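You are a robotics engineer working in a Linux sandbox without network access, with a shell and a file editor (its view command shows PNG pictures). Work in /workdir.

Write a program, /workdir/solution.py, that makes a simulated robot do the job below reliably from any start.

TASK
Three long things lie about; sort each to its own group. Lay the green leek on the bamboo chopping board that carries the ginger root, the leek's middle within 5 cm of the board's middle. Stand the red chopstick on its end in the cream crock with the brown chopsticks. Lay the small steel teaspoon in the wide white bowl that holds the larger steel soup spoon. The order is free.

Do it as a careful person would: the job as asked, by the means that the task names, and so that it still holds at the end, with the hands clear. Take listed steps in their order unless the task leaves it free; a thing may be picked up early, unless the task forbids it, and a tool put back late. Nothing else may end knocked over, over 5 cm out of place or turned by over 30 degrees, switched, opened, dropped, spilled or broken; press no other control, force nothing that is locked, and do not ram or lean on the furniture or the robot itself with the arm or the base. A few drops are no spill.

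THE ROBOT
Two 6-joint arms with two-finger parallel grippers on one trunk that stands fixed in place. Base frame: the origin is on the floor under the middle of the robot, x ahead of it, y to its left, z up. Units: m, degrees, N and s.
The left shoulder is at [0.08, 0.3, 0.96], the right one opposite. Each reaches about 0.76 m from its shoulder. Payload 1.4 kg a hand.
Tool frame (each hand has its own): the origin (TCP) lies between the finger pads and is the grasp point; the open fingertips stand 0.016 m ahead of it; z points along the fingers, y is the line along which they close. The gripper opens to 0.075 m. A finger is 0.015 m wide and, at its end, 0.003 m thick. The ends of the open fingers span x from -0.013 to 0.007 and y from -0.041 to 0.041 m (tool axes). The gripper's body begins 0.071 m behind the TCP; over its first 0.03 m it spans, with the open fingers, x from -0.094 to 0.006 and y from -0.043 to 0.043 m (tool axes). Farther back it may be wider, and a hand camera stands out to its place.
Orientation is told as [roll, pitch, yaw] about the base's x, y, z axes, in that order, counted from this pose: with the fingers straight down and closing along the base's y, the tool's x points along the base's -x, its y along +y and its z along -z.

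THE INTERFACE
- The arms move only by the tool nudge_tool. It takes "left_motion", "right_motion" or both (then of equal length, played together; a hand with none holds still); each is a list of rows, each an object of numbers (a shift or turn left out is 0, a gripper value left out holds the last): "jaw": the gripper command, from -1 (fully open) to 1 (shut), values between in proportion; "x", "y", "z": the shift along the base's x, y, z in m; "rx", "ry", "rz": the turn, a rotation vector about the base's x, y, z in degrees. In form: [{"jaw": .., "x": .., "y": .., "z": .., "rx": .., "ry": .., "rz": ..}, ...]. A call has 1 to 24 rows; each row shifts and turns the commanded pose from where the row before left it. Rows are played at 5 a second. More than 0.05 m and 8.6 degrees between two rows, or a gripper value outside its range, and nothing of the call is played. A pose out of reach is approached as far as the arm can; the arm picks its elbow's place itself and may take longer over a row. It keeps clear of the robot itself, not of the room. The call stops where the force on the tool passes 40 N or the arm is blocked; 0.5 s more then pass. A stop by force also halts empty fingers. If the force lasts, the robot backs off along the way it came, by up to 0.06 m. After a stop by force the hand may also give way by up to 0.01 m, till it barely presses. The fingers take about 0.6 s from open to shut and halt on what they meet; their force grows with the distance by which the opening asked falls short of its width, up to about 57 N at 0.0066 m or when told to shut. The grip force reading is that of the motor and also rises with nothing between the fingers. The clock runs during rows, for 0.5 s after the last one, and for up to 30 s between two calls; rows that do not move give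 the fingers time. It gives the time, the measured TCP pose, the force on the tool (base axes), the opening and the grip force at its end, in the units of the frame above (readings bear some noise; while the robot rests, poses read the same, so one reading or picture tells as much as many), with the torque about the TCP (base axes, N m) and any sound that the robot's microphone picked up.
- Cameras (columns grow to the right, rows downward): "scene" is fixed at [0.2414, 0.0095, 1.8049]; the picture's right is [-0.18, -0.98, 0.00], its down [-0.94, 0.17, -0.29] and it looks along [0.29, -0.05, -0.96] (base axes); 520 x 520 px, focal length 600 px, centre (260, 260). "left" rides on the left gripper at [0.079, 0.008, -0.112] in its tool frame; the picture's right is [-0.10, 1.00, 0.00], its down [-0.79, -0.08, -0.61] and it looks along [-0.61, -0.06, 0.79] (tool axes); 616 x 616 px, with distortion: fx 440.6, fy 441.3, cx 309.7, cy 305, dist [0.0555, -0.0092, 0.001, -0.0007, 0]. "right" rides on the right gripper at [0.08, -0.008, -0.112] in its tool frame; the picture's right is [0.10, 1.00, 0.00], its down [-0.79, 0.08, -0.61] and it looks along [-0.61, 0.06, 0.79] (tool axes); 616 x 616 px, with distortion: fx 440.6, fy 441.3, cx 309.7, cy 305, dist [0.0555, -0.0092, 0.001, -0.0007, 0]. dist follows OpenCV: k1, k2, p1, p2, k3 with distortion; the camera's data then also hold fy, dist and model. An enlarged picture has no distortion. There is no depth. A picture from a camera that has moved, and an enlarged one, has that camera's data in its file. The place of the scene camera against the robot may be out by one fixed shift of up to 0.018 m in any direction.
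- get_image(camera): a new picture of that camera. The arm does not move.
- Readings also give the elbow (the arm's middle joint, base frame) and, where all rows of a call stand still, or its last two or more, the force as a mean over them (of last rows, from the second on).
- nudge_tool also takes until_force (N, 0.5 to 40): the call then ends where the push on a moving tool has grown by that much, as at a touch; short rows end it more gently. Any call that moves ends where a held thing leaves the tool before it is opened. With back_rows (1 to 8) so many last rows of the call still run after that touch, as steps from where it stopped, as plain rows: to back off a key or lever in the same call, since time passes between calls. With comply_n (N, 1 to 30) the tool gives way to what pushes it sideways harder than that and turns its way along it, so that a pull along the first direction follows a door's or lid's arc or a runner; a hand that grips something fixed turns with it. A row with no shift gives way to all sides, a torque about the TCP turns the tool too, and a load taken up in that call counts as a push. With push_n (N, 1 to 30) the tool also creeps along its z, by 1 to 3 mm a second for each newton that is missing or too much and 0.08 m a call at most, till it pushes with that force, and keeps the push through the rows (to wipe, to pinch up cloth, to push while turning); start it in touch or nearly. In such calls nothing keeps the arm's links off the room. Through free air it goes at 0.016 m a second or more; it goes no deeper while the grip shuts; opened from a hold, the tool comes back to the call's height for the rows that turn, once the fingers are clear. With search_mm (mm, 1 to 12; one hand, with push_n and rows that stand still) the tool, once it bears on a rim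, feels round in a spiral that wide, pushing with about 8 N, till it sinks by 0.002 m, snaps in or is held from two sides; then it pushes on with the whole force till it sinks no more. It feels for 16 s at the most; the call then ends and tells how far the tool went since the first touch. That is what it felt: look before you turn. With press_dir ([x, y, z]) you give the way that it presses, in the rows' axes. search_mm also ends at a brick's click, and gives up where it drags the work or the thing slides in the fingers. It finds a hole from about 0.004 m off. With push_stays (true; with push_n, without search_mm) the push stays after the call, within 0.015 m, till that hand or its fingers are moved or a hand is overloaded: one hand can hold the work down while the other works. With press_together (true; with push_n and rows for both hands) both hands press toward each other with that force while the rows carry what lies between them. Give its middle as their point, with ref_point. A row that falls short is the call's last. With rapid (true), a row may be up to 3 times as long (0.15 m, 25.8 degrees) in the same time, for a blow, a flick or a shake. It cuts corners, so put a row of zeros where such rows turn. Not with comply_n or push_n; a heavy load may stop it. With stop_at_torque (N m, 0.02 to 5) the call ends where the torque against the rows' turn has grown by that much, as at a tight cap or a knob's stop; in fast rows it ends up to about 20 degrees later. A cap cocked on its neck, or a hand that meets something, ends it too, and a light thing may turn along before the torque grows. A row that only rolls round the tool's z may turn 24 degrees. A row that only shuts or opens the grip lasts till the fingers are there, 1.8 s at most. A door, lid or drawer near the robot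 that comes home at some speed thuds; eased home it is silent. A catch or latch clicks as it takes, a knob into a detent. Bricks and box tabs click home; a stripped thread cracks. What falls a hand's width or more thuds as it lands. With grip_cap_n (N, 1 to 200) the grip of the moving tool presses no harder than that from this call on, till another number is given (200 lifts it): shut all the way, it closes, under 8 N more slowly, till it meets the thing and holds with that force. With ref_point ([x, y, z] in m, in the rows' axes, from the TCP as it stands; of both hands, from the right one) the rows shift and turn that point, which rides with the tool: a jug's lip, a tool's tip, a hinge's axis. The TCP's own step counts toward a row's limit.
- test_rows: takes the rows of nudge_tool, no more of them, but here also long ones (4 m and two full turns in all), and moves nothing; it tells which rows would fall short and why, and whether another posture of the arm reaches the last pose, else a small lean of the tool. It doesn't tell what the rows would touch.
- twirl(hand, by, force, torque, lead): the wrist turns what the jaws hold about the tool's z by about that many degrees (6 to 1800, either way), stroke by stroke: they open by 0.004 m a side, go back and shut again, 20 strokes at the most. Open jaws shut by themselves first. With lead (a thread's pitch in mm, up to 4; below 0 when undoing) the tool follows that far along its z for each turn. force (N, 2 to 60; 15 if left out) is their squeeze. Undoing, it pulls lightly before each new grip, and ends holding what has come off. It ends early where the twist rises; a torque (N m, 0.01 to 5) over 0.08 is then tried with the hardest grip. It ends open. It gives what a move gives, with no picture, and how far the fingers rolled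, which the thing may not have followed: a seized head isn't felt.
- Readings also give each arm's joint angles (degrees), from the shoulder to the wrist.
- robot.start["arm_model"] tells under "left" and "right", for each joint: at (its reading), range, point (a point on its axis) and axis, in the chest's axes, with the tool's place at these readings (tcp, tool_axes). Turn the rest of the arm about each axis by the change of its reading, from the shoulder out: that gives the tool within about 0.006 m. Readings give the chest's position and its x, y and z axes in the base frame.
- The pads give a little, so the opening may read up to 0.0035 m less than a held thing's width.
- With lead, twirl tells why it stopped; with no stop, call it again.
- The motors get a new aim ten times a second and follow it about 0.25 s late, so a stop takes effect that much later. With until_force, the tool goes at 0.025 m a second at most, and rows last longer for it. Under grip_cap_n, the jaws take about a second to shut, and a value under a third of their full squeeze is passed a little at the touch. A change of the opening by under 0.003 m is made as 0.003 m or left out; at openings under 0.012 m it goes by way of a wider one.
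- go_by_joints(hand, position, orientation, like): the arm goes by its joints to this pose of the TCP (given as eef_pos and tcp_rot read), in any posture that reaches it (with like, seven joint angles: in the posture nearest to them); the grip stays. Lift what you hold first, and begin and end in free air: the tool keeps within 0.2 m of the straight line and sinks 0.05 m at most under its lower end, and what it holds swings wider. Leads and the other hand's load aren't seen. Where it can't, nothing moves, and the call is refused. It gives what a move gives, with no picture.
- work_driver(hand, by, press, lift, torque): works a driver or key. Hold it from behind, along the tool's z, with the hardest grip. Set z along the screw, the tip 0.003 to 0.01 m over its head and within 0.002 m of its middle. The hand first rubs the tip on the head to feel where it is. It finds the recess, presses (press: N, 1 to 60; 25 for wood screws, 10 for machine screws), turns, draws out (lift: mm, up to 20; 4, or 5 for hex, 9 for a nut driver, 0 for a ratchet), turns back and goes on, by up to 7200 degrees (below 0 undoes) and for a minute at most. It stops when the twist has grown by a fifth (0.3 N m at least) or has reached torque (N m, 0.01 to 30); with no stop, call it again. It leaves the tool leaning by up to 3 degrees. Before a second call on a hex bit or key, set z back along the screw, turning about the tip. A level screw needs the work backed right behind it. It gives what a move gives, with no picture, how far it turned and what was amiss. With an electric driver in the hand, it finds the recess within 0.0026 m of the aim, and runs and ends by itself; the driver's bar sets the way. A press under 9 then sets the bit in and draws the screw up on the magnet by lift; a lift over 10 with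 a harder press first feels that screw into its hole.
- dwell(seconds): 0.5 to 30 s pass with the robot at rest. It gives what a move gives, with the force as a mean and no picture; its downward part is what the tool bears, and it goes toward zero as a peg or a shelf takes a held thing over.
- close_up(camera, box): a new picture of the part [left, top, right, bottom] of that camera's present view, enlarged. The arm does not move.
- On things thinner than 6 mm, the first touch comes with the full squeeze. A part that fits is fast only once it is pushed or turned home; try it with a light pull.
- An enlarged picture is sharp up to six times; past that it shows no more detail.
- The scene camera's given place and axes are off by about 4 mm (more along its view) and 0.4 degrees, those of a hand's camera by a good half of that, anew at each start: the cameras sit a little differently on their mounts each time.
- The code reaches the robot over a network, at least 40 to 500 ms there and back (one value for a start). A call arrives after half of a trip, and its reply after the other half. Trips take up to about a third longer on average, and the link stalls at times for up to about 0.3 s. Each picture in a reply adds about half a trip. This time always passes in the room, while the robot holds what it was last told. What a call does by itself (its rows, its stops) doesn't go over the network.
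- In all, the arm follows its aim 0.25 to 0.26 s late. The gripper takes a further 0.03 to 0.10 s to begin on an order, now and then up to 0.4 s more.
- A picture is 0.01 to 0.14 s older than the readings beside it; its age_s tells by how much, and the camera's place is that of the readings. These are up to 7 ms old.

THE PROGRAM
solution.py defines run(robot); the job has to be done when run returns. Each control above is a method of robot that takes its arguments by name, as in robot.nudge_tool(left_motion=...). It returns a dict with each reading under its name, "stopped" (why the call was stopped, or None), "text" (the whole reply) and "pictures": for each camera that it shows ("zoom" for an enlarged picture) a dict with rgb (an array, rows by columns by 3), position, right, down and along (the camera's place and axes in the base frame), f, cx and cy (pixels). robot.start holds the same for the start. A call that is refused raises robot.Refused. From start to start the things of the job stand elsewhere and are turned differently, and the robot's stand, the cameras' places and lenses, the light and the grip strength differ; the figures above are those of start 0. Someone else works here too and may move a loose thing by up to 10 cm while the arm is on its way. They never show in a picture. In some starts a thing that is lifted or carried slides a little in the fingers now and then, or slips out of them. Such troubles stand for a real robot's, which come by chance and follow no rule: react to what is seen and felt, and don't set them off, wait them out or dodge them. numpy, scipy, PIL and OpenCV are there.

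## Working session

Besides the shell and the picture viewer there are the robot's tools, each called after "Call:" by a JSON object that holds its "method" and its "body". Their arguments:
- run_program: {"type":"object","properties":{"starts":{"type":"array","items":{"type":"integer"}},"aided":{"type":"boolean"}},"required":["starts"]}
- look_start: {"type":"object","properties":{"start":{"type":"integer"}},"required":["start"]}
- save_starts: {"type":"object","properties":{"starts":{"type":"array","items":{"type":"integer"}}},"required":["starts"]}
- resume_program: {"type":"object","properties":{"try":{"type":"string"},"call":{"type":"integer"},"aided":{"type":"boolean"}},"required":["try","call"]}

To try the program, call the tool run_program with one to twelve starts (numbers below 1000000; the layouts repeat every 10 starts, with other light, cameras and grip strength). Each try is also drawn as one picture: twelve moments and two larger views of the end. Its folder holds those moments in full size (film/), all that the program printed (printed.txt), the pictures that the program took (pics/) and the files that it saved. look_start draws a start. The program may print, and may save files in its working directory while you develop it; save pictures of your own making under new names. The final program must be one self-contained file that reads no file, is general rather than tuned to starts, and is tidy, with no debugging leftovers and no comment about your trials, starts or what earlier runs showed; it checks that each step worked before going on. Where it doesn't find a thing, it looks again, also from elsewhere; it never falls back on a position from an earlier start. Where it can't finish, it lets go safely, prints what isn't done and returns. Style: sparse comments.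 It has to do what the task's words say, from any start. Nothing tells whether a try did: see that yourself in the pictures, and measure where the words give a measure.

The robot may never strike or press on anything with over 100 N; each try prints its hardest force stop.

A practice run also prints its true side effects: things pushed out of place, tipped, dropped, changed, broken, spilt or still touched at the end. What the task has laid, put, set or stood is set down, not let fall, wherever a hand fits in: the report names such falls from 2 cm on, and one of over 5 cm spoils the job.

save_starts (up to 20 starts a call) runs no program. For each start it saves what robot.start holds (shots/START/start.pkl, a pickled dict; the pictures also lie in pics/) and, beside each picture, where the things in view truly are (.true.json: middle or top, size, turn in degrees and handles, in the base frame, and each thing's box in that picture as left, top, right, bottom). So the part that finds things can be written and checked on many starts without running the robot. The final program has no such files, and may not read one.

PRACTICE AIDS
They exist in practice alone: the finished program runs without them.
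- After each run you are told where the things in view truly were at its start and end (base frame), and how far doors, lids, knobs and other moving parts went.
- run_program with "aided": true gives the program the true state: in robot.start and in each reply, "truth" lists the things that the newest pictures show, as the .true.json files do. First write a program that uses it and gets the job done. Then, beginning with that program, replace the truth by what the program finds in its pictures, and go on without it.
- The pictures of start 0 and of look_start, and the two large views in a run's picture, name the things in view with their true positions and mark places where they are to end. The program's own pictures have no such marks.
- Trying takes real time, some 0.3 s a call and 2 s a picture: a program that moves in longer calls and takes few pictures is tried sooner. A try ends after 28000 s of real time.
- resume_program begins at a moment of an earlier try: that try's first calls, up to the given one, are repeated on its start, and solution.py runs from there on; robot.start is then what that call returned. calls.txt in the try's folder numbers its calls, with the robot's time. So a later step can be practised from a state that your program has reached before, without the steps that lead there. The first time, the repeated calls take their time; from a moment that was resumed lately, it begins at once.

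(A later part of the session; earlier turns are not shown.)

View /workdir/runs/025_start75685/film.png

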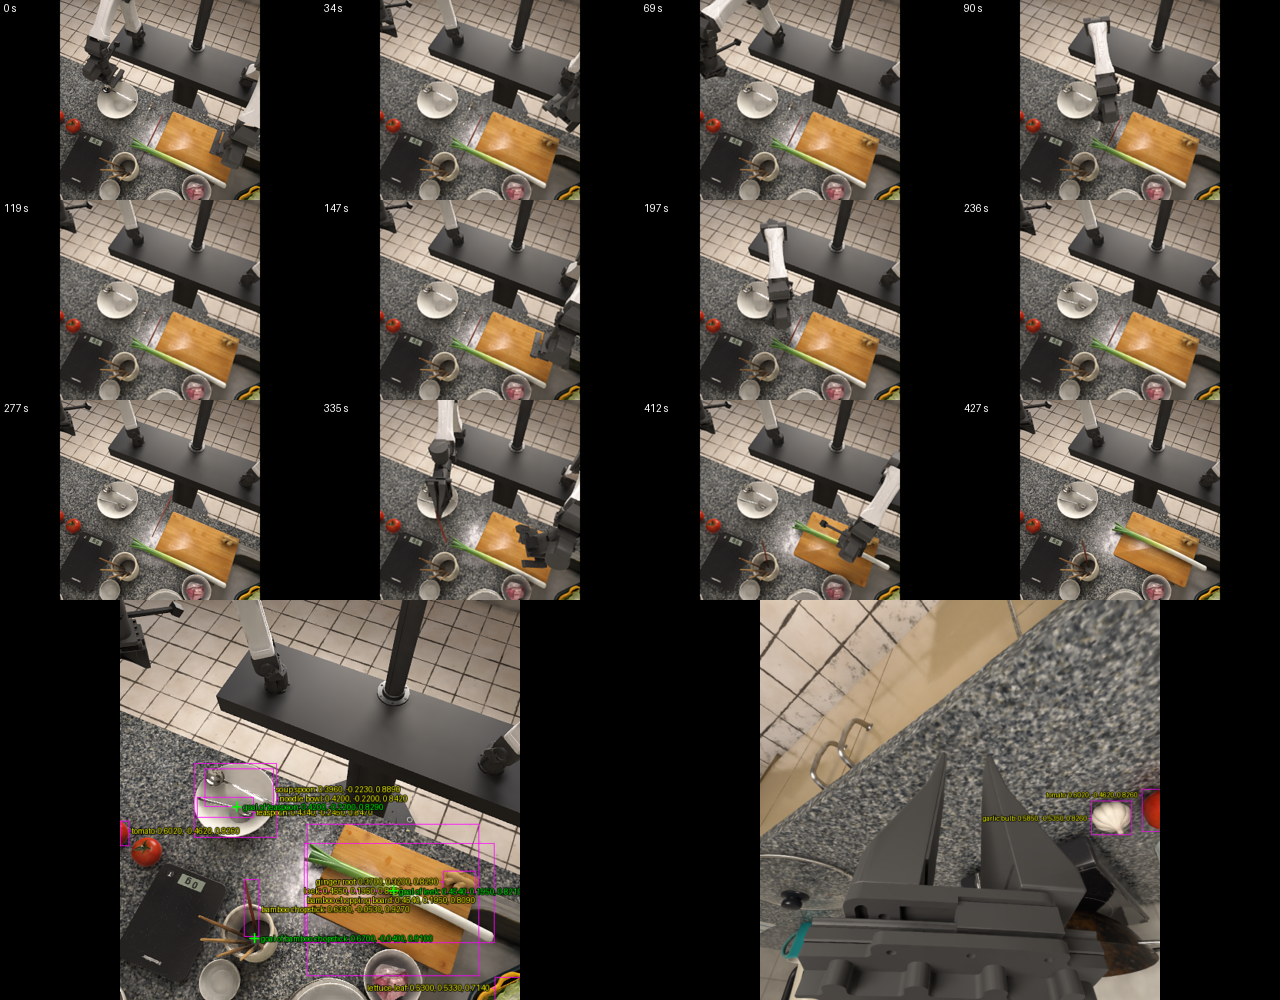

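View /workdir/runs/025_start119029/film.png

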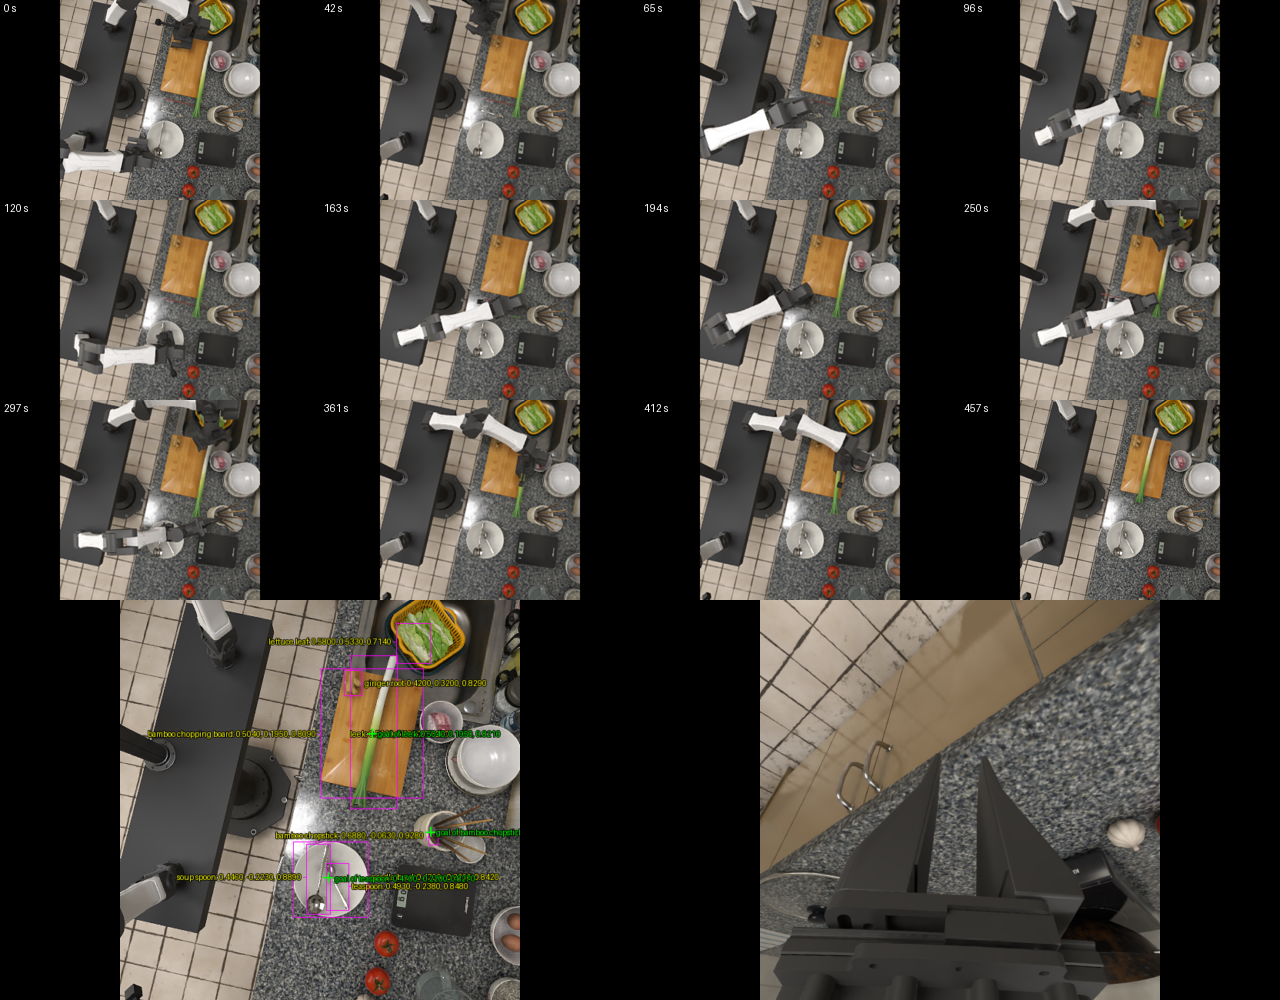

